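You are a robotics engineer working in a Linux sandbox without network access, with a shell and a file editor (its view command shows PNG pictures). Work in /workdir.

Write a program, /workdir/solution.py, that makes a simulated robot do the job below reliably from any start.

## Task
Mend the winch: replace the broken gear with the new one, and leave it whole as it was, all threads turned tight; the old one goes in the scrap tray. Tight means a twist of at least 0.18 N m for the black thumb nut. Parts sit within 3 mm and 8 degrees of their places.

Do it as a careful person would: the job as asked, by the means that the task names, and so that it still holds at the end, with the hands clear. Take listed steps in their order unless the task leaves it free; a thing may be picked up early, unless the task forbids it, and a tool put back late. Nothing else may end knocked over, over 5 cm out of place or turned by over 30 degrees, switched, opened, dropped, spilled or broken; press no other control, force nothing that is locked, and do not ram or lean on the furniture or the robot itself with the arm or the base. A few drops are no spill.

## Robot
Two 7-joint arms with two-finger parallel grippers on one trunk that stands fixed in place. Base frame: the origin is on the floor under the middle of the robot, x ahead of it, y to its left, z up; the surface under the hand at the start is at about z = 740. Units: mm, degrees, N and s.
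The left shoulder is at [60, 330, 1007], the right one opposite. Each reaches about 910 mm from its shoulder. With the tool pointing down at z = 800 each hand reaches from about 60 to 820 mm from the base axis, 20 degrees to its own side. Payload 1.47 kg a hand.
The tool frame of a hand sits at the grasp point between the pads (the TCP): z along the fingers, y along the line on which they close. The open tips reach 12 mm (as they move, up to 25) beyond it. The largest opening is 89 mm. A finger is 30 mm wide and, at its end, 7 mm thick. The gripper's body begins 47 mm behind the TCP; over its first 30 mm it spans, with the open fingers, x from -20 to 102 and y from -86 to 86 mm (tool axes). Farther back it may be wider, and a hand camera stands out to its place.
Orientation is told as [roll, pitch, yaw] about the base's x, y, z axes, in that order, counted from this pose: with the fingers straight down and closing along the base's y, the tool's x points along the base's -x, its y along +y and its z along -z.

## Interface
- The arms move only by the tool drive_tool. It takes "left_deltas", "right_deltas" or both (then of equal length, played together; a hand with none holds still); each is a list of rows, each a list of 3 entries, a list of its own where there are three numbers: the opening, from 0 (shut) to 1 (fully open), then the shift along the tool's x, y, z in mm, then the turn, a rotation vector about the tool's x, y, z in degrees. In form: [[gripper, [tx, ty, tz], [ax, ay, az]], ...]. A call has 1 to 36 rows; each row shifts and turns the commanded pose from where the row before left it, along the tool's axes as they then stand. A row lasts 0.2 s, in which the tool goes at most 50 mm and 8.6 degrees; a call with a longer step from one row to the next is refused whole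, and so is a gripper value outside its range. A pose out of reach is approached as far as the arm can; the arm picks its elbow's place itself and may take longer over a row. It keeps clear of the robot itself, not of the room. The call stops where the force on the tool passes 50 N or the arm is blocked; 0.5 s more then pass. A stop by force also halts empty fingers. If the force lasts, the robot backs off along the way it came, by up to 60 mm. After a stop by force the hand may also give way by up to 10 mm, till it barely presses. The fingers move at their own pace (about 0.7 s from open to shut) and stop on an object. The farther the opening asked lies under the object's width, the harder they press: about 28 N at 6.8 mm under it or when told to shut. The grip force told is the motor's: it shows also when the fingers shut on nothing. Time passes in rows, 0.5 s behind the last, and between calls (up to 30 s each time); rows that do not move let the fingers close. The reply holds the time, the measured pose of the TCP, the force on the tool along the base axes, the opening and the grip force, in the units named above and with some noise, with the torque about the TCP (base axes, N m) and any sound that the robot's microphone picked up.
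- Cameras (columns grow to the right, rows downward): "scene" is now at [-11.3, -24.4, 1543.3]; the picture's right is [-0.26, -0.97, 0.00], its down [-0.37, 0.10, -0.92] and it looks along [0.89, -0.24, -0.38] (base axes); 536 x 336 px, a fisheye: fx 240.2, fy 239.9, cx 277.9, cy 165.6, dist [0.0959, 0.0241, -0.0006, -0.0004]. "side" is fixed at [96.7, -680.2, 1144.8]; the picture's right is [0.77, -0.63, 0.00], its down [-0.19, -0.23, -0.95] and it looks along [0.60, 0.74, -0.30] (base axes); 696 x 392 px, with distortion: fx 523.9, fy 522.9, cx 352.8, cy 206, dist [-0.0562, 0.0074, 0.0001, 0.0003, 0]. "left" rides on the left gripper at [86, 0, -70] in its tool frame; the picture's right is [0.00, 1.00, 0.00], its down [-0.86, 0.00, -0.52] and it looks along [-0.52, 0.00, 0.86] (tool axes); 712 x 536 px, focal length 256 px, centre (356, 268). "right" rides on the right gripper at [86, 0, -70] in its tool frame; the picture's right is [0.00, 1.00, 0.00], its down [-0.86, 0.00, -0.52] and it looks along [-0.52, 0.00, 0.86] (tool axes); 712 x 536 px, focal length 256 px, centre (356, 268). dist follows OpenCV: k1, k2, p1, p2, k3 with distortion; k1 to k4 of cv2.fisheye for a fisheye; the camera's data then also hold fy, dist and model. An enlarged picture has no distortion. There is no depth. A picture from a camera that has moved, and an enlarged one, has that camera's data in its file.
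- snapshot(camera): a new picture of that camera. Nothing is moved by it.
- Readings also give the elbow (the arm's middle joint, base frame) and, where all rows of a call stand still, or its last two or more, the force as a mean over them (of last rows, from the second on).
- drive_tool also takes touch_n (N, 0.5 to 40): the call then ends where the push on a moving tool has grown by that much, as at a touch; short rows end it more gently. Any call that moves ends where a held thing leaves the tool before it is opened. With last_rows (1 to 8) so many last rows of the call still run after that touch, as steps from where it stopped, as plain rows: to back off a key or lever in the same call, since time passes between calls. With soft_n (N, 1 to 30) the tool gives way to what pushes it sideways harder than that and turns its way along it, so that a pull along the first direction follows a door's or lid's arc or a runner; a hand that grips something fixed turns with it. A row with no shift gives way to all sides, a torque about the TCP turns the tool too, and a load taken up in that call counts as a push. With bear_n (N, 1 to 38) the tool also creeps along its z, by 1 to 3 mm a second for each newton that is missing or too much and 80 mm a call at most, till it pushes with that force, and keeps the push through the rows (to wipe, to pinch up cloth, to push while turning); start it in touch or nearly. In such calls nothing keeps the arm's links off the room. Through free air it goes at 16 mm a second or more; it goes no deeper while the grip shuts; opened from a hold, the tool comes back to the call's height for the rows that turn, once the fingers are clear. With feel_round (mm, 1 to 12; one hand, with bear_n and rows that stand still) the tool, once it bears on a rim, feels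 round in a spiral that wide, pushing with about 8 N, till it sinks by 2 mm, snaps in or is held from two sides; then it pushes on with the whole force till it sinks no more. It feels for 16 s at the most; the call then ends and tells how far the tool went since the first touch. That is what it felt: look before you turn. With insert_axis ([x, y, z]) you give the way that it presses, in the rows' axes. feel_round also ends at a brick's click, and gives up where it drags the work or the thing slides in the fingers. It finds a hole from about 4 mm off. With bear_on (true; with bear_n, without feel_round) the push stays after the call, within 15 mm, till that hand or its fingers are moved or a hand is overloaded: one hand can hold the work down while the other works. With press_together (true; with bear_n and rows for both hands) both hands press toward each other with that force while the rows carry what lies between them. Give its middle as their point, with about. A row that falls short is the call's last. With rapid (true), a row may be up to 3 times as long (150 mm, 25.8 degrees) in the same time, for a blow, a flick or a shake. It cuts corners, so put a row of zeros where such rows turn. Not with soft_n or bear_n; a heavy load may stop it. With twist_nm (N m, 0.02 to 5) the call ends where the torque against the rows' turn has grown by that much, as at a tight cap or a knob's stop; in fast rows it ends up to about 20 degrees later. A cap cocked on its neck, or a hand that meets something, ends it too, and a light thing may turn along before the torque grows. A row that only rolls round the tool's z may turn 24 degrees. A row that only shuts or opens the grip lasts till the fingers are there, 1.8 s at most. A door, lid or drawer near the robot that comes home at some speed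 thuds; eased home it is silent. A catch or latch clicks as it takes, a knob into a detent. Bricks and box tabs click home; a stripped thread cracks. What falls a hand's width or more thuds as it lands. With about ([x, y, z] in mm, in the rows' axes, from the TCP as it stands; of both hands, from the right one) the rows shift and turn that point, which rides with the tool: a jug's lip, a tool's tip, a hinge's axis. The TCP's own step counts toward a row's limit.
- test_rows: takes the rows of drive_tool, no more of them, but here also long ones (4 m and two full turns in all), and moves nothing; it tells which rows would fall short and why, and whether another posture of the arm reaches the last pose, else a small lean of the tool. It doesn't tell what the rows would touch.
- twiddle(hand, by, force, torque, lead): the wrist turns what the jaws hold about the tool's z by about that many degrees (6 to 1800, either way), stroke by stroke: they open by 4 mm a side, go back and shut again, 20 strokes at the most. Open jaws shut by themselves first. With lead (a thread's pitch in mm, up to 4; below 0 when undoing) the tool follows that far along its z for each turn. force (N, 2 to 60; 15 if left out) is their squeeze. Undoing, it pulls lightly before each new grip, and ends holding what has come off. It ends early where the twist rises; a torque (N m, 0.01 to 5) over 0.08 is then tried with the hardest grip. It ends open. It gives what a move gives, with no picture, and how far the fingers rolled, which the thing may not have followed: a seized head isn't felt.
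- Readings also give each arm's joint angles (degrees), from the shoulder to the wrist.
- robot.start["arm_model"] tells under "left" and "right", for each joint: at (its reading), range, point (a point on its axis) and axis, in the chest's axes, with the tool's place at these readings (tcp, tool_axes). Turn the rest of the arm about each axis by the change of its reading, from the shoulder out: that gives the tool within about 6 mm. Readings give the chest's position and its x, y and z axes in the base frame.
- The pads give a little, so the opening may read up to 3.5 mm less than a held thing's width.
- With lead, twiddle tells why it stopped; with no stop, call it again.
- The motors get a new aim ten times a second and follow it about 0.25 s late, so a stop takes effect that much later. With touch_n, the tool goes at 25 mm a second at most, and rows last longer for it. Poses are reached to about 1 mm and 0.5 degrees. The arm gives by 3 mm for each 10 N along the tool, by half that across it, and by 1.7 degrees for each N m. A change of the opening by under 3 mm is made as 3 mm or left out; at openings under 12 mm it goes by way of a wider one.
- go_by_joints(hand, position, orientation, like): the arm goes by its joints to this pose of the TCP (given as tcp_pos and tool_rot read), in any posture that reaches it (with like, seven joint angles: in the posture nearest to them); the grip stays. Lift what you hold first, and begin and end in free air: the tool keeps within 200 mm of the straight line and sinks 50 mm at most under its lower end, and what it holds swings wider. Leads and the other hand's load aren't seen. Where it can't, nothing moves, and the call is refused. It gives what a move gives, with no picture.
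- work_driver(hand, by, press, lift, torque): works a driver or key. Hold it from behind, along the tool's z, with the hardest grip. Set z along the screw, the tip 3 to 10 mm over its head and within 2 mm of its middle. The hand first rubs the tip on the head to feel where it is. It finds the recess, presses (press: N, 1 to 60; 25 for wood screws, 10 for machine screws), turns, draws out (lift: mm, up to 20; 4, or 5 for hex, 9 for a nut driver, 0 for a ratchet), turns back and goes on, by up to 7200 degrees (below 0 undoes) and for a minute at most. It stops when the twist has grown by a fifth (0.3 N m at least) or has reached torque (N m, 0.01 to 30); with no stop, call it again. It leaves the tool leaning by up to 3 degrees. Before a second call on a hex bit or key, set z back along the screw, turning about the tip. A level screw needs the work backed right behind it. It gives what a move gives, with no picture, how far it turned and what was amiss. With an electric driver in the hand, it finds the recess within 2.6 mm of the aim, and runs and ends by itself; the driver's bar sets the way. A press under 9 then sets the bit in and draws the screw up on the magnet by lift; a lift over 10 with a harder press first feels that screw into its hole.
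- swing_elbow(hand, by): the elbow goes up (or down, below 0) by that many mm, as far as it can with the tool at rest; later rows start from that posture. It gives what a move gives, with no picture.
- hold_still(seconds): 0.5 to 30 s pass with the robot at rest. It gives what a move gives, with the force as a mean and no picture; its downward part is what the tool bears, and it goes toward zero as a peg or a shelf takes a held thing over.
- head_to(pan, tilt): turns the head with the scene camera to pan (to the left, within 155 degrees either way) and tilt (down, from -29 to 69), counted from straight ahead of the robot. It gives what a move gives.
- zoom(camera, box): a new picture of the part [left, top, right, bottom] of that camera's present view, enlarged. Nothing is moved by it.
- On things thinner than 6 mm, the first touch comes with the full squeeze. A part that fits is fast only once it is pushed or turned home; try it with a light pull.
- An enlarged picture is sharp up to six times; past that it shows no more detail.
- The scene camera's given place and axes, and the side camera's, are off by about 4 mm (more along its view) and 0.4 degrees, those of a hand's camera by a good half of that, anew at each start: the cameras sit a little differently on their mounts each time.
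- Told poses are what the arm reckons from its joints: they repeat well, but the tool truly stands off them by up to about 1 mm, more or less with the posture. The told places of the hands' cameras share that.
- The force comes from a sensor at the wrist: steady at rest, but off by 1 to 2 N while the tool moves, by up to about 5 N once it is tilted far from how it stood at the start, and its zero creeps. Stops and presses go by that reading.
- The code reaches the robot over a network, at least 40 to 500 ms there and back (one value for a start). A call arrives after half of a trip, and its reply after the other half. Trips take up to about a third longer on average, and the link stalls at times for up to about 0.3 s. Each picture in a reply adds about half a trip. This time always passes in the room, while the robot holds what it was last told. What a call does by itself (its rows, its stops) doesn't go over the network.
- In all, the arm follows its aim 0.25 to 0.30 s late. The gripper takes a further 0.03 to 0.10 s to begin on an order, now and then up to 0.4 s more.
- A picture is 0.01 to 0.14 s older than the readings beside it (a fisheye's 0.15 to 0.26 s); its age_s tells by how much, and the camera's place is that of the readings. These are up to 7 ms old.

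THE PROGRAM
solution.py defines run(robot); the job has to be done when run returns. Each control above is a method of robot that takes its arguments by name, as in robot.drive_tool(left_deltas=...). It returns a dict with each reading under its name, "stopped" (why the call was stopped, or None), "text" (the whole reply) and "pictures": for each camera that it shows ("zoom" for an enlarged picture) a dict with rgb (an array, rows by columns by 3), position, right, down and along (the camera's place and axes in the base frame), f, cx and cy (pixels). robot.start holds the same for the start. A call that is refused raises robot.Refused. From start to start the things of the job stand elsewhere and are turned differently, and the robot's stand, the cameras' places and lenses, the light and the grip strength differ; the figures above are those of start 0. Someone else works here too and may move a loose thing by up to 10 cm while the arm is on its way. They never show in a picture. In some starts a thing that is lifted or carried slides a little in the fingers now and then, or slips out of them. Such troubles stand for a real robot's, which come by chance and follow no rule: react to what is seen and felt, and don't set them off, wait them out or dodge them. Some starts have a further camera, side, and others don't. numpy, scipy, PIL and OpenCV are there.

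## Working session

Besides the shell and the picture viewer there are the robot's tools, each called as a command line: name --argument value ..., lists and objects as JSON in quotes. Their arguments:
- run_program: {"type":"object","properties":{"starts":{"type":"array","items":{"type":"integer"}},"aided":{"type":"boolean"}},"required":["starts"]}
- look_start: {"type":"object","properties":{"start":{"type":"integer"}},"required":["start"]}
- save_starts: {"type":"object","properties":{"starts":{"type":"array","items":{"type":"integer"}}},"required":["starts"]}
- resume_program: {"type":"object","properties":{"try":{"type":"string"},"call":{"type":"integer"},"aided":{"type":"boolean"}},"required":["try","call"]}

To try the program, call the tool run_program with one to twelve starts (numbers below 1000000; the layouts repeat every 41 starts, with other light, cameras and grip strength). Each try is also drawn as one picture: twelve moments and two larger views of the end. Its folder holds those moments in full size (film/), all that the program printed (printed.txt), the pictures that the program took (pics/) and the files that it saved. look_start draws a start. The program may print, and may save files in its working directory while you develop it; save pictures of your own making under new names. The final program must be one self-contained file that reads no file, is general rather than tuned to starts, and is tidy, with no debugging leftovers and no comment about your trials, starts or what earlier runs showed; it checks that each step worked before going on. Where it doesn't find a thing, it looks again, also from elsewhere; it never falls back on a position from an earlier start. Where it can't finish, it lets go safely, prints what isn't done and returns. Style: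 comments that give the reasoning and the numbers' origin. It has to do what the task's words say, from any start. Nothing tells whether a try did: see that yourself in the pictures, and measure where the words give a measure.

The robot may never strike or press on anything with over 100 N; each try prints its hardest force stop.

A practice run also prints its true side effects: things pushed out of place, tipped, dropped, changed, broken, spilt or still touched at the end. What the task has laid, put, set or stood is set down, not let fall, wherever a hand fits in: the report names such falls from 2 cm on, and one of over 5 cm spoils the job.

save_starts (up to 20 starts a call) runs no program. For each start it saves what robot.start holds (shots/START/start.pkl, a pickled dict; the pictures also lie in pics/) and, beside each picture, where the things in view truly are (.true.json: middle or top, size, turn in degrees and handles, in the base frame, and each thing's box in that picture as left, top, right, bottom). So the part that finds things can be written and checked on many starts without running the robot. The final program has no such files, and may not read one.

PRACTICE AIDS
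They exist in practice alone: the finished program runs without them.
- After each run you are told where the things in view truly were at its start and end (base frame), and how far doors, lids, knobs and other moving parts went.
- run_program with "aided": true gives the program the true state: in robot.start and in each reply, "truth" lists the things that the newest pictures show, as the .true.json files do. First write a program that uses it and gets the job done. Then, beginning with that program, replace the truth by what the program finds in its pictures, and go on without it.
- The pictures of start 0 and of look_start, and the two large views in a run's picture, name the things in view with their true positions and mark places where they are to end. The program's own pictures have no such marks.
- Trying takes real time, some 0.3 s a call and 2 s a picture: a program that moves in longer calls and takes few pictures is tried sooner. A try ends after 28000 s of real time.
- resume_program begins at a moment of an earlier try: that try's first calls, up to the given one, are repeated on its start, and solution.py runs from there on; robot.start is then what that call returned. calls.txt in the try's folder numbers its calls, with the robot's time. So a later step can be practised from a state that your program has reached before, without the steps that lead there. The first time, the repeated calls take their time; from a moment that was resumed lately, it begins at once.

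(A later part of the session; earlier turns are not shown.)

```bash
cd /workdir; wc -l src/*; cat src/a_geom.py src/b_kit.py
```

```text
   93 src/a_geom.py
  173 src/b_kit.py
  196 src/c_vision.py
  157 src/d_hand.py
  290 src/e_bench.py
  424 src/f_job.py
 1333 total
"""Mend the winch: swap the broken gear for the new one.

The thumb nut and the bridge plate come off and are laid on the table, the broken gear goes
into the scrap tray, the new gear onto the stud, then the plate and the nut go back on.

Things are found by fitting their known outlines to the pictures of the hand cameras. Every
part is looked at before it is gripped, in the fingers and after it has been let go, and all
moves near the work stop at a touch. A part that was moved or has fallen is looked for anew.
Units are mm, degrees, N and N m; poses are 4 x 4 matrices in the base frame.
"""

import functools

import cv2
import numpy as np
from numpy.linalg import inv, norm
from scipy.spatial.transform import Rotation

# ------------------------------------------------------------------------------------------
# Poses
# ------------------------------------------------------------------------------------------

UP = np.array([0.0, 0.0, 1.0])
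DOWN = np.diag([-1.0, 1.0, -1.0, 1.0])  # the tool's axes at roll = pitch = yaw = 0


def pose(position=(0, 0, 0), turn=(0, 0, 0)):
    """The pose with this position and this rotation vector."""
    T = np.eye(4)
    T[:3, :3] = Rotation.from_rotvec(turn, degrees=True).as_matrix()
    T[:3, 3] = position
    return T


def spin(angle):
    return pose(turn=(0, 0, angle))


def leant(angle):
    """A turn that leans the z axis towards -x."""
    return pose(turn=(0, -angle, 0))


def raised(T, height):
    return pose(height * UP) @ T


def placed(T, position):
    result = T.copy()
    result[:3, 3] = position
    return result


def nudged(T, change):
    """T shifted by change[:3] and turned about its own origin by change[3:], in outer axes."""
    return placed(pose(turn=change[3:]) @ T, T[:3, 3] + change[:3])


def change_between(A, B):
    """The change that nudges A to B."""
    turn = Rotation.from_matrix(B[:3, :3] @ A[:3, :3].T).as_rotvec(degrees=True)
    return np.concatenate([B[:3, 3] - A[:3, 3], turn])


def apply(T, points):
    return np.asarray(points, float) @ T[:3, :3].T + T[:3, 3]


def turn_between(A, B):
    """The rotation vector that leads from A to B, in A's axes."""
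    return change_between(A, B)[3:] @ A[:3, :3]


def heading(vector):
    return np.degrees(np.arctan2(vector[1], vector[0]))


def tilt(T):
    return np.degrees(np.arccos(np.clip(T[2, 2], -1, 1)))


def has_turned_over(T):
    return tilt(T) > 45


def grid(*axes):
    return np.stack(np.meshgrid(*axes), -1).reshape(-1, len(axes))


def first(pair):
    return pair[0]


# ------------------------------------------------------------------------------------------
# The shapes of the kit and of the gripper, as measured in close pictures
# ------------------------------------------------------------------------------------------


def box(x0, x1, y0, y1):
    return np.array([[x0, y0], [x1, y0], [x1, y1], [x0, y1]], float)


def disc(radius):
    angle = np.linspace(0, 2 * np.pi, 24, endpoint=False)
    return radius * np.column_stack([np.cos(angle), np.sin(angle)])


def cog(teeth):
    """The outline of a gear of module 2.5 with a tooth along x."""
    radius = 1.25 * teeth + np.array([-3.2, 0, 2.45, 2.45, 0, -3.2])  # root, pitch circle, tip
    across = np.array([-2.0, -1.6, -0.6, 0.6, 1.6, 2.0])
    angle = across / radius + 2 * np.pi / teeth * np.arange(teeth)[:, None]
    return np.stack([radius * np.cos(angle), radius * np.sin(angle)], -1).reshape(-1, 2)


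class Shape:
    """A body of one colour, made of upright prisms (outline, bottom, top).

    Its edges are sampled as points, each with the edge's direction and the normals of the two
    faces that meet there. teeth is 0 for a shape whose turn about z shows in its main axis or
    not at all.
    """

    def __init__(self, colour, *prisms, teeth=0):
        self.colour, self.prisms, self.teeth = colour, prisms, teeth
        samples = []
        for outline, bottom, top in prisms:
            corners = np.column_stack([outline, np.full(len(outline), bottom)])
            sides = np.roll(corners, -1, 0) - corners
            normals = np.cross(sides, UP) / norm(sides, axis=1)[:, None]
            rise = (top - bottom) * UP
            for corner, side, normal, last in zip(corners, sides, normals, np.roll(normals, 1, 0)):
                edges = [(corner, side, normal, -UP), (corner + rise, side, normal, UP)]
                if np.cross(last, normal)[2] > 0:
                    edges.append((corner, rise, normal, last))
                for start, run, face_a, face_b in edges:
                    # At most 40 points to an edge, so that long edges don't outvote short ones.
                    count = int(np.clip(round(norm(run) / 1.5), 1, 40))
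                    samples += [(start + run * (i + 0.5) / count, run, face_a, face_b)
                                for i in range(count)]
        self.points, self.runs, self.faces_a, self.faces_b = np.array(samples).transpose(1, 0, 2)
        self.size = np.ptp(self.points, axis=0)
        self.middle = self.points.min(0) + self.size / 2

    def distance(self, points):
        """From the nearest of these points to the boxes round the prisms; below 0 inside."""
        nearest = np.inf
        for outline, bottom, top in self.prisms:
            out = np.maximum([*outline.min(0), bottom] - points, points - [*outline.max(0), top])
            gaps = norm(np.maximum(out, 0), axis=1) + np.minimum(out.max(1), 0)
            nearest = min(nearest, gaps.min())
        return nearest


class Part(Shape):
    """A shape that the robot moves.

    seat is the height of its foot in the winch. It is gripped where it is width wide, with the
    fingertips tips above its foot. rests are the tilts at which it can lie turned over.
    """

    def __init__(self, name, colour, *prisms, teeth=0, seat, width, tips, rests=()):
        super().__init__(colour, *prisms, teeth=teeth)
        self.name, self.seat, self.width, self.tips, self.rests = name, seat, width, tips, rests
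        self.round = self.size[1] < 1.1 * self.size[0]

    def span(self, T):
        """Its width between the fingers: a part that has turned over is taken by its rim."""
        return self.size[0] if has_turned_over(T) else self.width

    def foot(self, T):
        return apply(T, self.points)[:, 2].min()

    def resting(self, T, point):
        """The pose that is turned like T and rests on the point's level, with its middle there."""
        return pose(np.subtract(point, (*apply(T, self.middle)[:2], self.foot(T)))) @ T

    def holds(self, leans):
        """Poses of the tool in the part's frame, leaning about the line on which it closes."""
        spots = [(0, 0)] if self.round else grid([0, -35, 35, -70, 70], [90, -90])
        for lean in leans:
            height = self.tips + HALF_FINGER * abs(np.sin(np.radians(lean)))
            for along, yaw in spots:
                yield (pose((0, self.middle[1] + along, height)) @ spin(yaw) @ leant(lean)
                       @ DOWN @ pose((0, 0, -fingertip(self.width))))

    def turned(self, T):
        """The poses that are the same as T to the fingers."""
        return [T @ spin(angle) for angle in range(0, 360, 10)] if self.round else [T]

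    def by_rim(self, T, yaw, lean):
        """The tool's pose at the rim of a round part, pointing along yaw, the camera on top.

        The part's waist lies a little inside the fingers' ends, and as near to their middle as
        it can with their lower corner 1 mm over the table.
        """
        _, bottom, top = self.prisms[0]
        waist, inside = apply(T, (0, 0, (bottom + top) / 2)), self.size[0] / 8
        room = waist[2] - self.foot(T) - 1 - inside * np.cos(np.radians(lean))
        aside = max(0, HALF_FINGER - room / np.sin(np.radians(lean))) if lean else 0
        return (pose(waist) @ spin(yaw) @ leant(lean) @ spin(180) @ DOWN
                @ pose((aside, 0, inside - fingertip(self.size[0]))))


TABLE = 740.0  # the height of the table's top, from the robot's description

# The winch's frame stands on the table under the stud, y from the drum towards the motor.
BOARD_TOP, GEAR_SEAT, PLATE_SEAT, NUT_SEAT = 12.0, 33.0, 56.0, 62.0
STUD_LEDGE, STUD_TOP = 59.0, 71.5  # the shaft ends at the ledge, and the thread goes on from it
THREAD_START, THREAD_PITCH = 68.5, 1.0  # the nut's foot where its thread takes
DRUM_PLACE, PINION_PLACE = pose((0, -55.5, GEAR_SEAT)), pose((0, 40.5, GEAR_SEAT))

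BOARD = Shape("wood", (box(-74.8, 74.8, -135.0, 109.5), 0, BOARD_TOP))
DRUM = Shape("blue", (cog(24), 0, 7.7), (disc(18), 20, 22), teeth=24)
PINION = Shape("pale", (cog(12), 0, 7.7), (disc(8), 7.7, 22), teeth=12)
FITTINGS = Shape("black",
                 (box(-14, 14, -112, -96), 0, 56), (box(-14, 14, 70, 86), 0, 56),  # posts
                 (box(-3, 3, -107, -101), 0, 65), (box(-3, 3, 75, 81), 0, 65),  # their pins
                 (box(-3, 3, -3, 3), 0, STUD_TOP), (box(-14, 62, 29, 52), 0, 32))  # stud, motor
LEAFLET = Shape("pale", (box(0, 4, -210, 210), 0, 297))  # an A3 card
LEAFLET_LEAN = leant(-25)
TRAY = Shape("black", (box(-53, 53, -63, 63), 29, 30))  # its mouth, which is always dark
TRAY_WALLS = Shape("black", *((box(*sides), 0, 30) for sides in (
    (-55, -52, -65, 65), (52, 55, -65, 65), (-55, 55, -65, -62), (-55, 55, 62, 65))))
TRAY_FLOOR = 4.0

# A gear is a wheel and a hub, by which it is held. Turned over, it rests on both or on the hub.
OLD_GEAR, NEW_GEAR = (Part(name, colour, (cog(20), 0, 7.7), (disc(9.85), 7.7, 22), teeth=20,
                           seat=GEAR_SEAT, width=19.7, tips=9.5, rests=(141, 180))
                      for name, colour in (("broken gear", "orange"), ("new gear", "green")))
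PLATE = Part("bridge plate", "red", (box(-14, 14, -115.8, 90.2), 0, 6),  # origin: the stud's hole
             seat=PLATE_SEAT, width=28, tips=0.7)
NUT = Part("thumb nut", "black", (disc(13.05), 3.8, 12.7), (disc(7), 0, 3.8),  # knob and collar
           seat=NUT_SEAT, width=26, tips=2.5, rests=(90, 180))

HALF_FINGER = 15.0
PLAY = 12.5  # the fingers come and go this much wider than the part

# A hand camera in its tool's frame, as the robot tells it (columns: right, down, along, place).
TOLD_MOUNT = np.array([[0, -0.8560, -0.5170, 85.6], [1, 0, 0, 0],
                       [0, -0.5170, 0.8560, -70.3], [0, 0, 0, 1]])


def fingertip(opening):
    """How far the tips reach beyond the TCP; the fingers swing on links of 55.6 mm."""
    return np.sqrt(55.6 ** 2 - ((opening - 18) / 2) ** 2) - 30.4


def gripper(opening, margin=0.0):
    """The fingers, their links and the body as prisms in the tool's frame."""
    tip, pad, half = fingertip(opening) + margin, opening / 2 - margin, HALF_FINGER + margin
    prisms = [(box(-20, 30, -60, 60), -68, -46)]
    for thickness, back, front in ((7.5, 20, 0), (14, 42, 17), (26, 56, 41), (46, 76, 54)):
        for side in (1, -1):
            across = sorted([side * pad, side * (pad + thickness + 2 * margin)])
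            prisms.append((box(-half, half, *across), tip - back, tip - front))
    return prisms


@functools.lru_cache
def hand_points(opening):
    """Points on the edges of the fingers and of the space that body and camera take up."""
    bulk = box(-45, 102, -86, 86), -250, -47  # from the robot's description
    return Shape("black", *gripper(opening), bulk).points[::5]
```

```bash
cd /workdir; cat src/c_vision.py
```

```text
# ------------------------------------------------------------------------------------------
# Seeing
# ------------------------------------------------------------------------------------------

# Hue and saturation, with room for colour casts and shade. The table is a greyish blue.
COLOURS = {"red": (-22, 11, 0.45, 1), "orange": (12, 34, 0.68, 1), "wood": (20, 54, 0.22, 0.75),
           "green": (80, 165, 0.33, 1), "blue": (185, 240, 0.3, 1),
           "pale": (0, 360, 0, 0.35), "black": (0, 360, 0, 0.6)}


def has_colour(rgb, colour):
    hue, saturation, _ = cv2.split(cv2.cvtColor(np.ascontiguousarray(rgb), cv2.COLOR_RGB2HSV))
    hue_from, hue_to, least, most = COLOURS[colour]
    return ((hue - hue_from) % 360 <= hue_to - hue_from) & (least <= saturation) & (saturation <= most)


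def is_border(inner, outer, colour):
    """Whether a step from the inner to the outer pixels can be the rim of a thing this colour."""
    if colour == "black":
        differs = inner.max(2) < 0.75 * outer.max(2)
    elif colour == "pale":
        differs = inner.min(2) > 1.25 * outer.min(2)
    else:
        differs = ~has_colour(outer, colour)
    return has_colour(inner, colour) & differs


def sample(image, pixels, beyond=0):
    return cv2.remap(image, pixels.astype(np.float32), None, cv2.INTER_LINEAR,
                     borderMode=cv2.BORDER_CONSTANT, borderValue=beyond)


class View:
    """A picture of a hand camera, with the camera's pose and what the gripper hides."""

    def __init__(self, picture, mount, opening):
        self.rgb = cv2.GaussianBlur(picture["rgb"].astype(np.float32), (0, 0), 0.7)
        self.focal = picture["f"]
        self.centre = np.array([picture["cx"], picture["cy"]]) - 0.5  # as an array index
        told = np.eye(4)
        told[:3] = np.column_stack([picture[key] for key in ("right", "down", "along", "position")])
        self.tool = told @ inv(TOLD_MOUNT)  # steadier than the reading of the TCP
        self.camera = self.tool @ mount
        self.hidden = self.cover(gripper(opening, margin=1.0), inv(mount))

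    def pixels(self, points):
        """Where points in the camera's frame show."""
        return self.centre + self.focal * points[..., :2] / np.maximum(points[..., 2:], 1)

    def on_level(self, pixels, height):
        """Where the rays through these pixels meet the level at this height."""
        rays = np.column_stack([(pixels - self.centre) / self.focal, np.ones(len(pixels))])
        rays = rays @ self.camera[:3, :3].T
        eye = self.camera[:3, 3]
        return eye + rays * (height - eye[2]) / np.minimum(rays[:, 2:], -0.05)

    def cover(self, prisms, M):
        """The mask of prisms whose pose in the camera's frame is M."""
        mask = np.zeros(self.rgb.shape[:2], np.uint8)
        for outline, *levels in prisms:
            corners = [np.column_stack([outline, np.full(len(outline), z)]) for z in levels]
            a, b = np.int32(np.round(16 * self.pixels(apply(M, corners))))
            for face in (a, b, *np.stack([a, np.roll(a, 1, 0), np.roll(b, 1, 0), b], 1)):
                cv2.fillPoly(mask, [face], 1, shift=4)
        return mask

    def ignore(self, shape, T):
        self.hidden |= self.cover(shape.prisms, inv(self.camera) @ T)

    def outline(self, shape, M):
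        """The shape's points on its visible outline, with their pixels and outward normals."""
        sight = shape.points - inv(M)[:3, 3]
        rim = ((sight * shape.faces_a).sum(1) > 0) != ((sight * shape.faces_b).sum(1) > 0)
        normals = np.cross(sight, shape.runs)
        normals *= np.sign((normals * (shape.faces_a + shape.faces_b)).sum(1))[:, None]
        normals = (normals @ M[:3, :3].T)[rim, :2]
        normals /= norm(normals, axis=1)[:, None] + 1e-9
        seen = apply(M, shape.points[rim])
        pixels = self.pixels(seen)
        keep = (seen[:, 2] > 20) & (sample(self.hidden, pixels[None], 1)[0] == 0)
        keep &= sample(self.cover(shape.prisms, M), (pixels + 2 * normals)[None])[0] == 0
        return shape.points[rim][keep], pixels[keep], normals[keep]

    def match(self, shape, M, reach):
        """Seeks the picture's edge across the outline, within reach pixels.

        Gives the points that found one, where, their normals, and how many sought one.
        """
        points, pixels, normals = self.outline(shape, M)
        if len(points) == 0:
            return points, pixels, normals, 0
        steps = np.arange(-np.ceil(reach) - 3, np.ceil(reach) + 3.1, 0.5)
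        lines = pixels[:, None] + steps[:, None] * normals[:, None]
        rgb, free = sample(self.rgb, lines), sample(self.hidden, lines, 1) == 0
        # Colours are judged 2 px to either side of the edge, clear of its blur.
        border = is_border(rgb[:, 1:-9], rgb[:, 9:-1], shape.colour)
        slope = norm(rgb[:, 5:-3] - rgb[:, 3:-5], axis=2)
        before, here, after = slope[:, :-2], slope[:, 1:-1], slope[:, 2:]
        offsets = steps[5:-5]
        merit = here * (border & (here >= before) & (here >= after) & free[:, 5:-5])
        best = np.arange(len(points)), (merit / (1 + 2 * (offsets / reach) ** 2)).argmax(1)
        bend = np.maximum(2 * here[best] - before[best] - after[best], 1e-6)
        offset = offsets[best[1]] + 0.25 * (after[best] - before[best]) / bend
        hit = merit[best] > 0
        return points[hit], (pixels + offset[:, None] * normals)[hit], normals[hit], len(points)

    def patches(self, shape, level):
        """Patches of the shape's colour and about its size, as (middle, long axis, length)."""
        if shape.colour == "black":  # how dark black looks depends on the light: try several
            masks = [self.rgb.max(2) < limit for limit in 14 * 1.25 ** np.arange(9)]
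        else:
            masks = [has_colour(self.rgb, shape.colour)]
        found = []
        for mask in masks:
            mask = cv2.morphologyEx(np.uint8(mask) & ~self.hidden, cv2.MORPH_OPEN, np.ones((3, 3)))
            for contour in cv2.findContours(mask, cv2.RETR_EXTERNAL, cv2.CHAIN_APPROX_NONE)[0]:
                rim = self.on_level(contour[:, 0], level)[:, :2]
                middle, sides, angle = cv2.minAreaRect(np.float32(rim))
                fills = cv2.contourArea(np.float32(rim)) / shape.size[:2].prod()
                fresh = all(norm(np.subtract(middle, other[0][:2])) > 6 for other in found)
                if 0.2 < fills < 2.5 and max(sides) < 2 * shape.size.max() and fresh:
                    found.append((np.array([*middle, level]),
                                  angle + 90 * (sides[1] > sides[0]), max(sides)))
        return found


def adjust(pairs, place, spread, reaches):
    """Fits outlines to pictures; gives the unknowns and the share of outline that matches.

    pairs are (view, shape), and place(x) gives each shape's pose in its camera's frame for the
    unknowns x. spread says how far each may plausibly lie from zero (0 fixes it). Edges are
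    sought within each of the reaches (mm) in turn.
    """
    spread = np.asarray(spread, float)
    x, free = np.zeros(len(spread)), np.flatnonzero(spread)
    stiffness = spread[free] ** -2

    def misses(x):
        return np.concatenate([
            ((view.pixels(apply(M, points)) - edges) * normals).sum(1) / tolerance
            for (view, _), M, (points, edges, normals, _, tolerance) in zip(pairs, place(x), matches)])

    for reach in reaches:
        matches = []
        for (view, shape), M in zip(pairs, place(x)):
            span = max(2.0, reach * view.focal / max(norm(apply(M, shape.middle)), 80))
            matches.append((*view.match(shape, M, span), max(0.6, span / 4)))
        miss = misses(x)
        slopes = np.column_stack([(misses(x + 0.01 * e) - miss) / 0.01 for e in np.eye(len(x))[free]])
        step = np.zeros(len(free))
        for softness in (1, 1, 2, 2, 2, 2):  # reweighted, so that wrong edges lose their say
            weights = 0.3 / (1 + (miss + slopes @ step) ** 2) ** softness
            step = -np.linalg.solve(slopes.T @ (weights[:, None] * slopes) + np.diag(stiffness),
                                    slopes.T @ (weights * miss) + stiffness * x[free])
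        x[free] += step
    # A few points match anywhere, so an outline counts as at least 30 of them.
    return x, (np.abs(misses(x)) < 2).sum() / max(30, sum(match[3] for match in matches))


def fit(shape, guess, views, spread, reaches=(8, 4, 2, 1)):
    """The share of matching outline and the pose near the guess; spread is as for nudged."""
    eyes = [inv(view.camera) for view in views]
    x, share = adjust([(view, shape) for view in views],
                      lambda x: [eye @ nudged(guess, x) for eye in eyes], spread, reaches)
    return share, nudged(guess, x)


def best_fit(shape, guesses, views, spread, reaches=(8, 4, 2, 1)):
    """The best fit from any of the guesses; for a gear each is tried at three tooth phases."""
    phases = 120 / shape.teeth * np.arange(3) if shape.teeth else [0]
    fits = [fit(shape, guess @ spin(phase), views, spread, reaches)
            for guess in guesses for phase in phases]
    return max(fits, key=first, default=(0.0, None))


def guesses_from(views, shape, bottom):
    """Upright poses of the shape, with its foot at this height, that its patches suggest."""
    guesses = []
    for view in views:
        for middle, axis, length in view.patches(shape, bottom + shape.middle[2]):
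            # Where a long thing is partly hidden, either end of the patch may be its end.
            missing = shape.size[1] - length
            for shift in ([-missing / 2, missing / 2] if missing > 25 else [0]):
                guesses.append(pose(middle) @ spin(axis - 90) @ pose((0, shift, 0) - shape.middle))
    return guesses


def hole_end(views, T):
    """T or the plate end for end, whichever has the stud's hole where the plate isn't red."""
    def redness(T):
        pixels = [view.pixels(apply(inv(view.camera) @ T, [[(0, 0, 6)]])) for view in views]
        return sum(sample(view.rgb, at)[0, 0] @ (1, -1, 0) for view, at in zip(views, pixels))

    return min(T, T @ pose(2 * PLATE.middle * (0, 1, 0)) @ spin(180), key=redness)
```

```bash
cd /workdir; cat src/d_hand.py src/e_bench.py
```

```text
# ------------------------------------------------------------------------------------------
# One arm
# ------------------------------------------------------------------------------------------

OPEN = 89.0
FULL_REACH = 648.0  # of the stretched arm, as Hand.reach measures it

# "Wind" is the tool's turn about the vertical, counted outwards from the line to the shoulder.
# The last joint has its stop near wind 0; under 25 the elbow swings out to make up for that.
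LEAST_WIND, EASY_WIND, MOST_WIND = 25.0, 40.0, 330.0
STROKE = 240.0  # the turn that the nut is given in one grip


class Mishap(Exception):
    """A step didn't go as it should; the text says what was seen or felt."""


class Hand:
    def __init__(self, robot, name):
        self.robot, self.name, self.reading = robot, name, robot.start
        self.side = 1 if name == "left" else -1
        self.shoulder = np.array([60, 330 * self.side, 1007])
        self.stroke = (EASY_WIND + STROKE, EASY_WIND)[::self.side]  # clockwise, from above
        self.mount, self.opening = TOLD_MOUNT, OPEN
        self.tool = self.measured()  # carried on by the rows, and set right by each picture
        self.held = self.hold = None  # the part in the fingers, and the tool's pose in its frame
        self.span, self.by_rim = OPEN - PLAY, False  # how wide that part is, and where it is held

    @property
    def width(self):
        return self.reading[f"{self.name}_grip_width"]

    def measured(self):
        T = pose(self.reading[f"{self.name}_tcp_pos"])
        angles = self.reading[f"{self.name}_tool_rot"]
        T[:3, :3] = Rotation.from_euler("xyz", angles, degrees=True).as_matrix()
        return T @ DOWN

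    def bearing(self, T):
        return heading(T[:3, 3] - self.shoulder)

    def wind(self, T):
        return (self.side * (heading(T[:3, 1]) - 90 - self.bearing(T)) + 15) % 360 - 15

    def upright(self, position, wind=EASY_WIND):
        return placed(spin(self.bearing(pose(position)) + self.side * wind) @ DOWN, position)

    def reach(self, T):
        """From the shoulder to the wrist, which is 247 behind the TCP and 76 off its axis."""
        x, y, z = apply(inv(T), self.shoulder)
        return np.hypot(np.hypot(x, y) - 76, z + 247)

    def within_reach(self, T):
        inwards = spin(self.bearing(T))[:3, 0] * -5
        for _ in range(100):
            if self.reach(T) > FULL_REACH - 12:
                T = pose(inwards) @ T
        return T

    def view(self, picture):
        return View(picture, self.mount, self.width)

    def look(self, enlarged):
        """A picture, and if asked an enlarged one of the fingertips and what lies under them."""
        picture = self.robot.snapshot(camera=self.name)["pictures"][self.name]
        views = [self.view(picture)]
        if enlarged:
            frame = np.tile(views[0].centre, 2) + picture["f"] * np.array([-0.52, -0.38, 0.52, 0.4])
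            reply = self.robot.zoom(camera=self.name, box=frame.round().astype(int).tolist())
            views.append(self.view(reply["pictures"]["zoom"]))
        self.tool = views[0].tool
        return views

    def line(self, A, B, step):
        """Poses from A to B, a row apart. The wrist turns the way that avoids its stop."""
        yaw = self.side * (self.wind(B) - self.wind(A)) + self.bearing(B) - self.bearing(A)
        shift, rest = B[:3, 3] - A[:3, 3], turn_between(spin(yaw) @ A, B)
        count = 1 + int(max(norm(shift) / step, (abs(yaw) + norm(rest)) / 8))
        return [placed(spin(s * yaw) @ A @ pose(turn=s * rest), A[:3, 3] + s * shift)
                for s in np.arange(1, count + 1) / count]

    def follow(self, aims, **options):
        """Drives through these poses, one a row; gives why it stopped early, if it did."""
        rows = [[self.opening / OPEN, apply(inv(A), B[:3, 3]).round(4).tolist(),
                 turn_between(A, B).round(4).tolist()] for A, B in zip([self.tool] + aims, aims)]
        for at in range(0, len(rows), 36):
            deltas = {f"{self.name}_deltas": rows[at:at + 36]}
            self.reading = self.robot.drive_tool(**deltas, **options)
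            if self.reading["stopped"]:
                break
        stopped, measured = self.reading["stopped"], self.measured()
        if stopped and "touch_n" in options and "row's line" in stopped:
            way = change_between(self.tool, aims[-1])  # a touch leaves the aim on its line
            gone = change_between(self.tool, measured)[:3] @ way[:3] / (way[:3] @ way[:3] + 1e-9)
            self.tool = nudged(self.tool, np.clip(gone, 0, 1) * way)
        elif stopped or "bear_n" in options or norm((measured - aims[-1])[:3, 3]) > 3:
            self.tool = measured
        else:
            self.tool = aims[-1]  # better than the reading, which has some noise
        if self.held and self.width < self.span - 5:
            part, self.held = self.held, None
            raise Mishap(f"the {part.name} has left the fingers")
        return stopped

    def travel(self, *targets):
        """Goes through free air, gently if it carries something, and comes to rest."""
        aims = [self.tool]
        for T in targets:
            aims += self.line(aims[-1], T, 20 if self.held else 35)
        stopped = self.follow(aims[1:] + aims[-1:])
        if stopped:
            raise Mishap(f"the {self.name} arm was stopped: {stopped}")

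    def raise_elbow(self):
        """An elbow that has drifted sideways shortens the reach and comes near the wall."""
        upper_arm = self.reading[f"{self.name}_elbow"] - self.shoulder
        if abs(upper_arm @ spin(self.bearing(self.tool))[:3, 1]) > 60:
            self.reading = self.robot.swing_elbow(hand=self.name, by=200)

    def feel(self, target, force=8.0, step=4.0):
        """Goes straight towards the target; tells whether it touched something first."""
        aims = self.line(self.tool, target, step)
        return bool(self.follow(aims + 2 * aims[-1:], touch_n=force))

    def feel_for_hole(self):
        """Bears down lightly and lets the tool spiral till what it holds sinks."""
        down = -UP @ self.tool[:3, :3]
        self.follow([self.tool], bear_n=6, feel_round=4, insert_axis=down.tolist())

    def grip(self, opening):
        self.opening = opening
        self.follow([self.tool])

    def open(self):
        self.grip(self.span + PLAY)

    def close(self):
        self.grip(0)
        if not -4 < self.width - self.span < 2:  # the pads give by up to 3.5 mm
            raise Mishap(f"the fingers closed to {self.width:.0f} mm, not to {self.span:.0f}")

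    def roll(self, wind, lead=0.0, **options):
        """Rolls the upright tool to this wind, along a right-hand thread of this pitch."""
        angle = self.side * (self.wind(self.tool) - wind)  # clockwise, seen from above
        half = 1 + int(abs(angle) / 47.9)
        aims = [self.tool @ spin(angle * row / half / 2) for row in range(2 * half + 1)]
        # Only a pure roll may be that quick, so the whole lead comes in one row, halfway.
        later = [raised(T, -lead * angle / 360) for T in aims[half:]]
        return self.follow(aims[1:half + 1] + later, **options)

    def tighten(self, torque):
        """Turns on in short strokes and lets go; tells whether the twist rose to the torque."""
        self.reading = self.robot.twiddle(hand=self.name, by=200, lead=THREAD_PITCH, torque=torque)
        self.tool, self.opening = self.measured(), self.width
        return "rose to the torque asked for" in self.reading["text"]


# ------------------------------------------------------------------------------------------
# What stands where on the table, and how a hand gets at it
# ------------------------------------------------------------------------------------------

# The share of an outline that has to match for a thing to count as found, and as still being
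# where it is expected, though neighbours may hide it in part. Wrong fits match about a quarter.
GOOD_SHARE, FAIR_SHARE = 0.55, 0.38
HIGH_CARRY, LOW_CARRY = STUD_TOP + 14, 42.0  # a carried foot clears the stud, or the tray's rim
INFEASIBLE = 100.0

# A part that has turned over is righted on the table. The hand takes it leaning back as far as
# the wrist allows, which it does at this distance from the shoulder, and lays it down leaning
# forward as far as the camera allows.
LOW_LEAN, LOW_GRIP_RANGE, TIP_LEAN = 62.0, 500.0, 25.0


def cheapest(plans):
    """The rest of the plan that begins with the least cost, or None if none is feasible."""
    cost, *plan = min(plans, key=first, default=(np.inf,))
    return plan if cost < INFEASIBLE else None


class Bench:
    def __init__(self):
        self.winch = None
        self.mesh = 0.0  # the turn at which a gear's teeth fall between its neighbours'
        self.where = {}  # the last known poses of the parts, the tray and the leaflet

    def seat(self, part):
        return raised(self.winch, part.seat)

    def on_stud(self, T):
        return norm((T - self.winch)[:2, 3]) < 2.5 and tilt(T) < 4

    def is_near(self, T):
        """Whether T is in the winch's part of the table; the next table has red and green things."""
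        return norm((T - self.winch)[:2, 3]) < 520

    def in_winch(self, part, T):
        """Whether the part's middle would lie inside the winch's posts or motor."""
        return FITTINGS.distance(apply(inv(self.winch) @ T, [part.middle])) < 3

    def floor(self, point):
        """The height over the table of what a part at this point lies on."""
        if BOARD.distance(apply(inv(self.winch), [point]) * (1, 1, 0)) <= 0:
            return BOARD_TOP
        return TRAY_FLOOR if TRAY in self.where and self.in_tray(point) else 0

    def in_tray(self, point):
        return (np.abs(apply(inv(self.where[TRAY]), point)) < (45, 55, 35)).all()

    def obstacles(self, but=None):
        fixed = [(BOARD, self.winch), (FITTINGS, self.winch),
                 (DRUM, self.winch @ DRUM_PLACE), (PINION, self.winch @ PINION_PLACE)]
        return fixed + [(TRAY_WALLS if shape is TRAY else shape, T)
                        for shape, T in self.where.items() if shape is not but]

    def gaps(self, points, but=None):
        return np.array([shape.distance(apply(inv(T), points)) for shape, T in self.obstacles(but)])

    # Seeing

    def see_winch(self, views):
        """The arm's errors change with its posture, so the board is placed anew from each."""
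        share, T = fit(BOARD, self.winch, views[:1], (1, 1, 0.5, 0, 0, 0.3), (4, 2, 1))
        if share > GOOD_SHARE:
            self.where.update({part: T @ inv(self.winch) @ there
                               for part, there in self.where.items() if self.on_stud(there)})
            self.winch = T

    def see_leaflet(self, views):
        """The leaflet stands behind the winch. It is in the way, and it shows the parts too."""
        guesses = [pose(self.winch[:3, 3] + (x, y, 0), (0, 0, yaw)) @ LEAFLET_LEAN
                   for x, y, yaw in grid((110, 190), (-130, 0, 130), (-10, 10))]
        share, T = best_fit(LEAFLET, guesses, views, (80, 120, 0, 0, 0, 15), (80, 60, 40, 20, 10, 5))
        if share > 0.4:
            self.where[LEAFLET] = T

    def mask(self, views):
        if LEAFLET in self.where:
            for view in views:
                view.ignore(LEAFLET, self.where[LEAFLET])
        return views

    def see_on_table(self, shape, views):
        """Seeks the shape on the free table, anywhere in the views; tells whether it is there."""
        guesses = guesses_from(views, shape, TABLE)
        guesses += [self.where[shape]] if shape in self.where else []
        fits = [best_fit(shape, [T], views, (20, 20, 0, 0, 0, 20), (25, 12, 8, 8)) for T in guesses]
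        for share, T in sorted(fits, key=first, reverse=True):
            free = BOARD.distance(apply(inv(self.winch) @ T, shape.points) * (1, 1, 0)) > 0
            if share > GOOD_SHARE and free and self.is_near(T):
                self.where[shape] = T
                return True
        return False

    def see_again(self, part, views):
        """Places a part exactly, near its last known pose. What bears it fixes its height."""
        T, spread = self.where[part], (5, 5, 0, 0, 0, 10)
        if self.on_stud(T):
            T = placed(T, (*self.winch[:2, 3], T[2, 3]))
            spread = (0, 0, 3, 0, 0, 0) if part is NUT else (0.5, 0.5, 3, 0.5, 0.5, 5)
        share, T = best_fit(part, [T], views, spread)
        if share < FAIR_SHARE:
            raise Mishap(f"the {part.name} isn't where it was")
        self.where[part] = T

    def see_anywhere(self, part, views, point):
        """Seeks a part that may have fallen round the point, in two views; tells if it is there."""
        def guesses(level):
            return [T for T in guesses_from(views, part, TABLE + level)
                    if self.is_near(T) and norm((apply(T, part.middle) - point)[:2]) < 200]

        fits = []  # (a bonus for likely ways to lie, share, pose)
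        for level in (0, TRAY_FLOOR, BOARD_TOP):
            for guess in guesses(level):
                if self.floor(apply(guess, part.middle)) != level:
                    continue
                for lean in (0, *part.rests):
                    starts = [part.resting(spin(yaw) @ leant(lean), guess[:3, 3]) if lean else guess
                              for yaw in range(0, 360, 45 if lean % 180 else 360)]
                    share, T = best_fit(part, starts, views, (10, 10, 4, 0, 0, 20), (12, 8, 4, 2, 1))
                    # The nut looks alike either way up, but its knob then stands 3.8 mm lower.
                    over = part.foot(T) - TABLE - level
                    fits.append((0.15 - abs(over) / 20, share, raised(T, -over)))
        for level in (0, BOARD_TOP, GEAR_SEAT, PLATE_SEAT, STUD_TOP):  # leaning on something
            fits += [(0, *best_fit(part, [T], views, (10,) * 6, (16, 12, 8, 4, 2, 1)))
                     for T in guesses(level)]
        # The winch's own black parts can look like the nut.
        fits = [found for found in fits if not self.in_winch(part, found[2])]
        levels = {part.seat, max(part.seat, STUD_LEDGE), min(part.seat + 8, THREAD_START)}
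        on_stud = [raised(self.winch, level) for level in levels]
        fits.append((0.05, *best_fit(part, on_stud, views, (0, 0, 3, 0, 0, 5))))
        _, share, T = max(fits, key=lambda found: found[0] + found[1])
        if share < GOOD_SHARE + 0.2 * (part is NUT):
            return False
        self.where[part] = hole_end(views, T) if part is PLATE else T
        return True

    def see_mesh(self, views):
        """A neighbour that turns by a tooth lets the gear turn back by one; both have a vote."""
        vote = 0j
        for wheel, place, gap_side in ((DRUM, DRUM_PLACE, 90), (PINION, PINION_PLACE, -90)):
            share, T = best_fit(wheel, [self.winch @ place], views, (0.3, 0.3, 0.3, 0, 0, 8), (3, 2, 1))
            teeth = (turn_between(self.winch, T)[2] - gap_side) * wheel.teeth / 360
            vote -= share * np.exp(-2j * np.pi * teeth)  # a tooth of the gear goes to a gap
        self.mesh = np.angle(vote, deg=True) / NEW_GEAR.teeth

    # Planning

    def free_spot(self, part):
        """A pose on the table in front of the winch, near it but with 70 mm of room all round."""
        def cost(T):
            room = self.gaps(apply(T, part.points[::5]), but=part).min()
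            return norm((T - self.winch)[:2, 3]) + 5 * max(0, 70 - room)

        sideways = range(-160, 161, 40) if part is PLATE else (-190, -150, 150, 190)
        spots = grid((-180, -230, -280), sideways, (0,))  # the middle is left to the plate
        return min((placed(self.winch, (*self.winch[:2, 3], TABLE) + spot) for spot in spots), key=cost)

    def goals(self, part, place):
        if place == "table":
            return part.turned(self.free_spot(part))
        if place == "tray":
            return part.turned(raised(self.where[TRAY], TRAY_FLOOR))
        if part is NUT:
            return part.turned(raised(self.winch, THREAD_START))
        turns = self.mesh + 360 / part.teeth * np.arange(part.teeth) if part.teeth else [0]
        return [self.seat(part) @ spin(turn) for turn in turns]

    def is_at(self, part, place):
        T = self.where[part]
        if place == "table":
            room = BOARD.distance(apply(inv(self.winch) @ T, part.points))
            return room > 20 and abs(T[2, 3] - TABLE) < 2 and tilt(T) < 3
        if place == "tray":
            return self.in_tray(apply(T, part.middle))
        off = change_between(self.goals(part, place)[0], T)
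        return self.on_stud(T) and off[2] < 2 and (part.round or abs(off[5]) < 2)

    def lifted(self, part, T):
        """The part's pose T, raised to the height at which it is carried there."""
        middle = apply(inv(self.winch) @ T, [part.middle]) * (1, 1, 0)
        carry = HIGH_CARRY if BOARD.distance(middle) < part.size[1] / 2 + 30 else LOW_CARRY
        return raised(T, max(0, TABLE + carry - part.foot(T)))

    def way(self, A, B):
        """Long moves go along a lane in front of the board, clear of leaflet and gears."""
        if self.winch is None or norm((A - B)[:2, 3]) < 60:
            return [B]
        lane = self.winch[0, 3] - 115, np.inf, np.inf
        return [placed(T, np.minimum(T[:3, 3], lane)) for T in (A, B)] + [B]

    def cost(self, hand, part, T, hold, shut=False):
        """How awkward it is to hold the part at T: stretched, wound up, leaning or cramped."""
        tool = T @ hold
        wind, reach = hand.wind(tool), hand.reach(tool)
        if reach > FULL_REACH or not LEAST_WIND < wind < MOST_WIND:
            return np.inf
        reach = max(reach, hand.reach(self.lifted(part, T) @ hold))
        points = apply(tool, hand_points(0 if shut else part.span(T) + PLAY))
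        gaps = np.append(self.gaps(points, but=part), points[:, 2].min() - TABLE)
        return (reach / 200 + max(0, reach - 625) / 4 + 30 * max(0, reach - FULL_REACH)
                + max((EASY_WIND - wind) / 10, (wind - EASY_WIND) / 60) + tilt(tool @ DOWN) / 6
                + np.maximum(0, 12 - gaps).sum() / 3 + 50 * max(0, 0.5 - gaps.min()))

    def easiest(self, hand, part, poses, hold):
        return min(((self.cost(hand, part, T, hold), T) for T in poses), key=first)

    def plan(self, hands, part, place):
        """The easiest (hand, the tool's pose at the part) for taking it to the place, or None."""
        if part.rests and has_turned_over(self.where[part]):
            return self.plan_tipping(hands, part) if place == "table" else None
        starts, goals = part.turned(self.where[part]), self.goals(part, place)
        leans = (0, 6, -6, 12, -12, 18, 24, -24) if part.round else (0, 8, -8)
        if part is NUT and (place == "winch" or self.on_stud(starts[0])):
            leans = (0,)  # it is turned by rolling the tool
        plans = []
        for hand in hands:
            for hold in part.holds(leans):
                cost, start = self.easiest(hand, part, starts, hold)
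                if cost < INFEASIBLE:
                    cost += self.easiest(hand, part, goals, hold)[0]
                    cost += abs(hold[1, 3] - part.middle[1]) / 10  # it hangs best by its middle
                    plans.append((cost, hand, start @ hold))
        return cheapest(plans)

    def tipped(self, hand, part, hold):
        """The cost and the pose at which a part held by its rim is laid down, nearer to upright.

        If it can, it then lies as a low grip needs it: at that range, its top to the shoulder.
        """
        top = inv(hold)[:, 2]  # in the tool's axes
        held = np.degrees(np.arccos(np.clip(-top[2], -1, 1)))
        # From under 70 degrees either part drops upright. Short of that it is laid on a rest.
        lean = min(held, TIP_LEAN)
        if held - lean > 70:
            lean = min(lean, max(held - rest for rest in part.rests if held - rest < lean + 5))
        turn = leant(-lean) @ spin(180 * (top[0] < 0.1)) @ DOWN @ inv(hold)
        options = []
        for yaw, twist in grid(-hand.side * np.arange(0, 46, 5), (0, 60, -60)):
            spot = apply(pose((*hand.shoulder[:2], TABLE)) @ spin(yaw), (LOW_GRIP_RANGE, 0, 0))
            T = part.resting(spin(yaw + twist) @ turn, spot)
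            holds = hold, inv(T) @ part.by_rim(T, yaw, LOW_LEAN)
            cost = sum(self.cost(hand, part, raised(T, 5), hold) for hold in holds)
            options.append((cost + abs(twist) / 3, T))
        return min(options, key=first)

    def plan_tipping(self, hands, part):
        """As plan, for the grip that does most to right a part that has turned over.

        A low grip gives it a quarter turn; a grip from above serves to lay it ready for that.
        """
        T, plans = self.where[part], []
        upside_down = tilt(T) > 170
        for hand in hands:
            yaw = hand.bearing(T) if upside_down else heading(-T[:3, 2])
            grips = [(yaw + turn, 0) for turn in range(0, 360, 45 if upside_down else 180)]
            if (abs(norm((T[:3, 3] - hand.shoulder)[:2]) - LOW_GRIP_RANGE) < 50
                    and (yaw - hand.bearing(T) + 12) % 360 < 24):
                grips.append((yaw, LOW_LEAN))
            for yaw, lean in grips:
                hold = inv(T) @ part.by_rim(T, yaw, lean)
                cost = self.cost(hand, part, T, hold) + self.tipped(hand, part, hold)[0]
                plans.append((cost - lean / 2, hand, T @ hold))
        return cheapest(plans)

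    def plan_drag(self, hands, part):
        """The (hand, pose of its shut fingers on the part, shift) that draws it free, or None."""
        T = self.where[part]
        points = apply(raised(T, 2), part.points[::5])

        def room(shift):
            return sum(np.minimum(self.gaps(points + s * shift, but=part), 20).sum() for s in (0.3, 1))

        shift = max((self.winch @ spin(yaw) @ (40, 0, 0, 0) for yaw in range(0, 360, 45)),
                    key=lambda shift: room(shift[:3]))[:3]
        top = apply(T, part.middle) + (part.size[2] / 2 + fingertip(0)) * UP
        tools = [(hand, hand.upright(top, wind)) for hand in hands for wind in range(40, 330, 15)]
        return cheapest([(self.cost(hand, part, T, inv(T) @ tool, shut=True), hand, tool, shift)
                         for hand, tool in tools])

    def lookout(self, hand, point, wind):
        """A pose from which the hand's camera sees this point of the table, clear of everything."""
        T = hand.within_reach(hand.upright((point[0], point[1], TABLE + 160), wind))
        while self.gaps(apply(T, hand_points(OPEN))).min() < 35:
            T = pose((-20, 0, 0)) @ T
        return T
```

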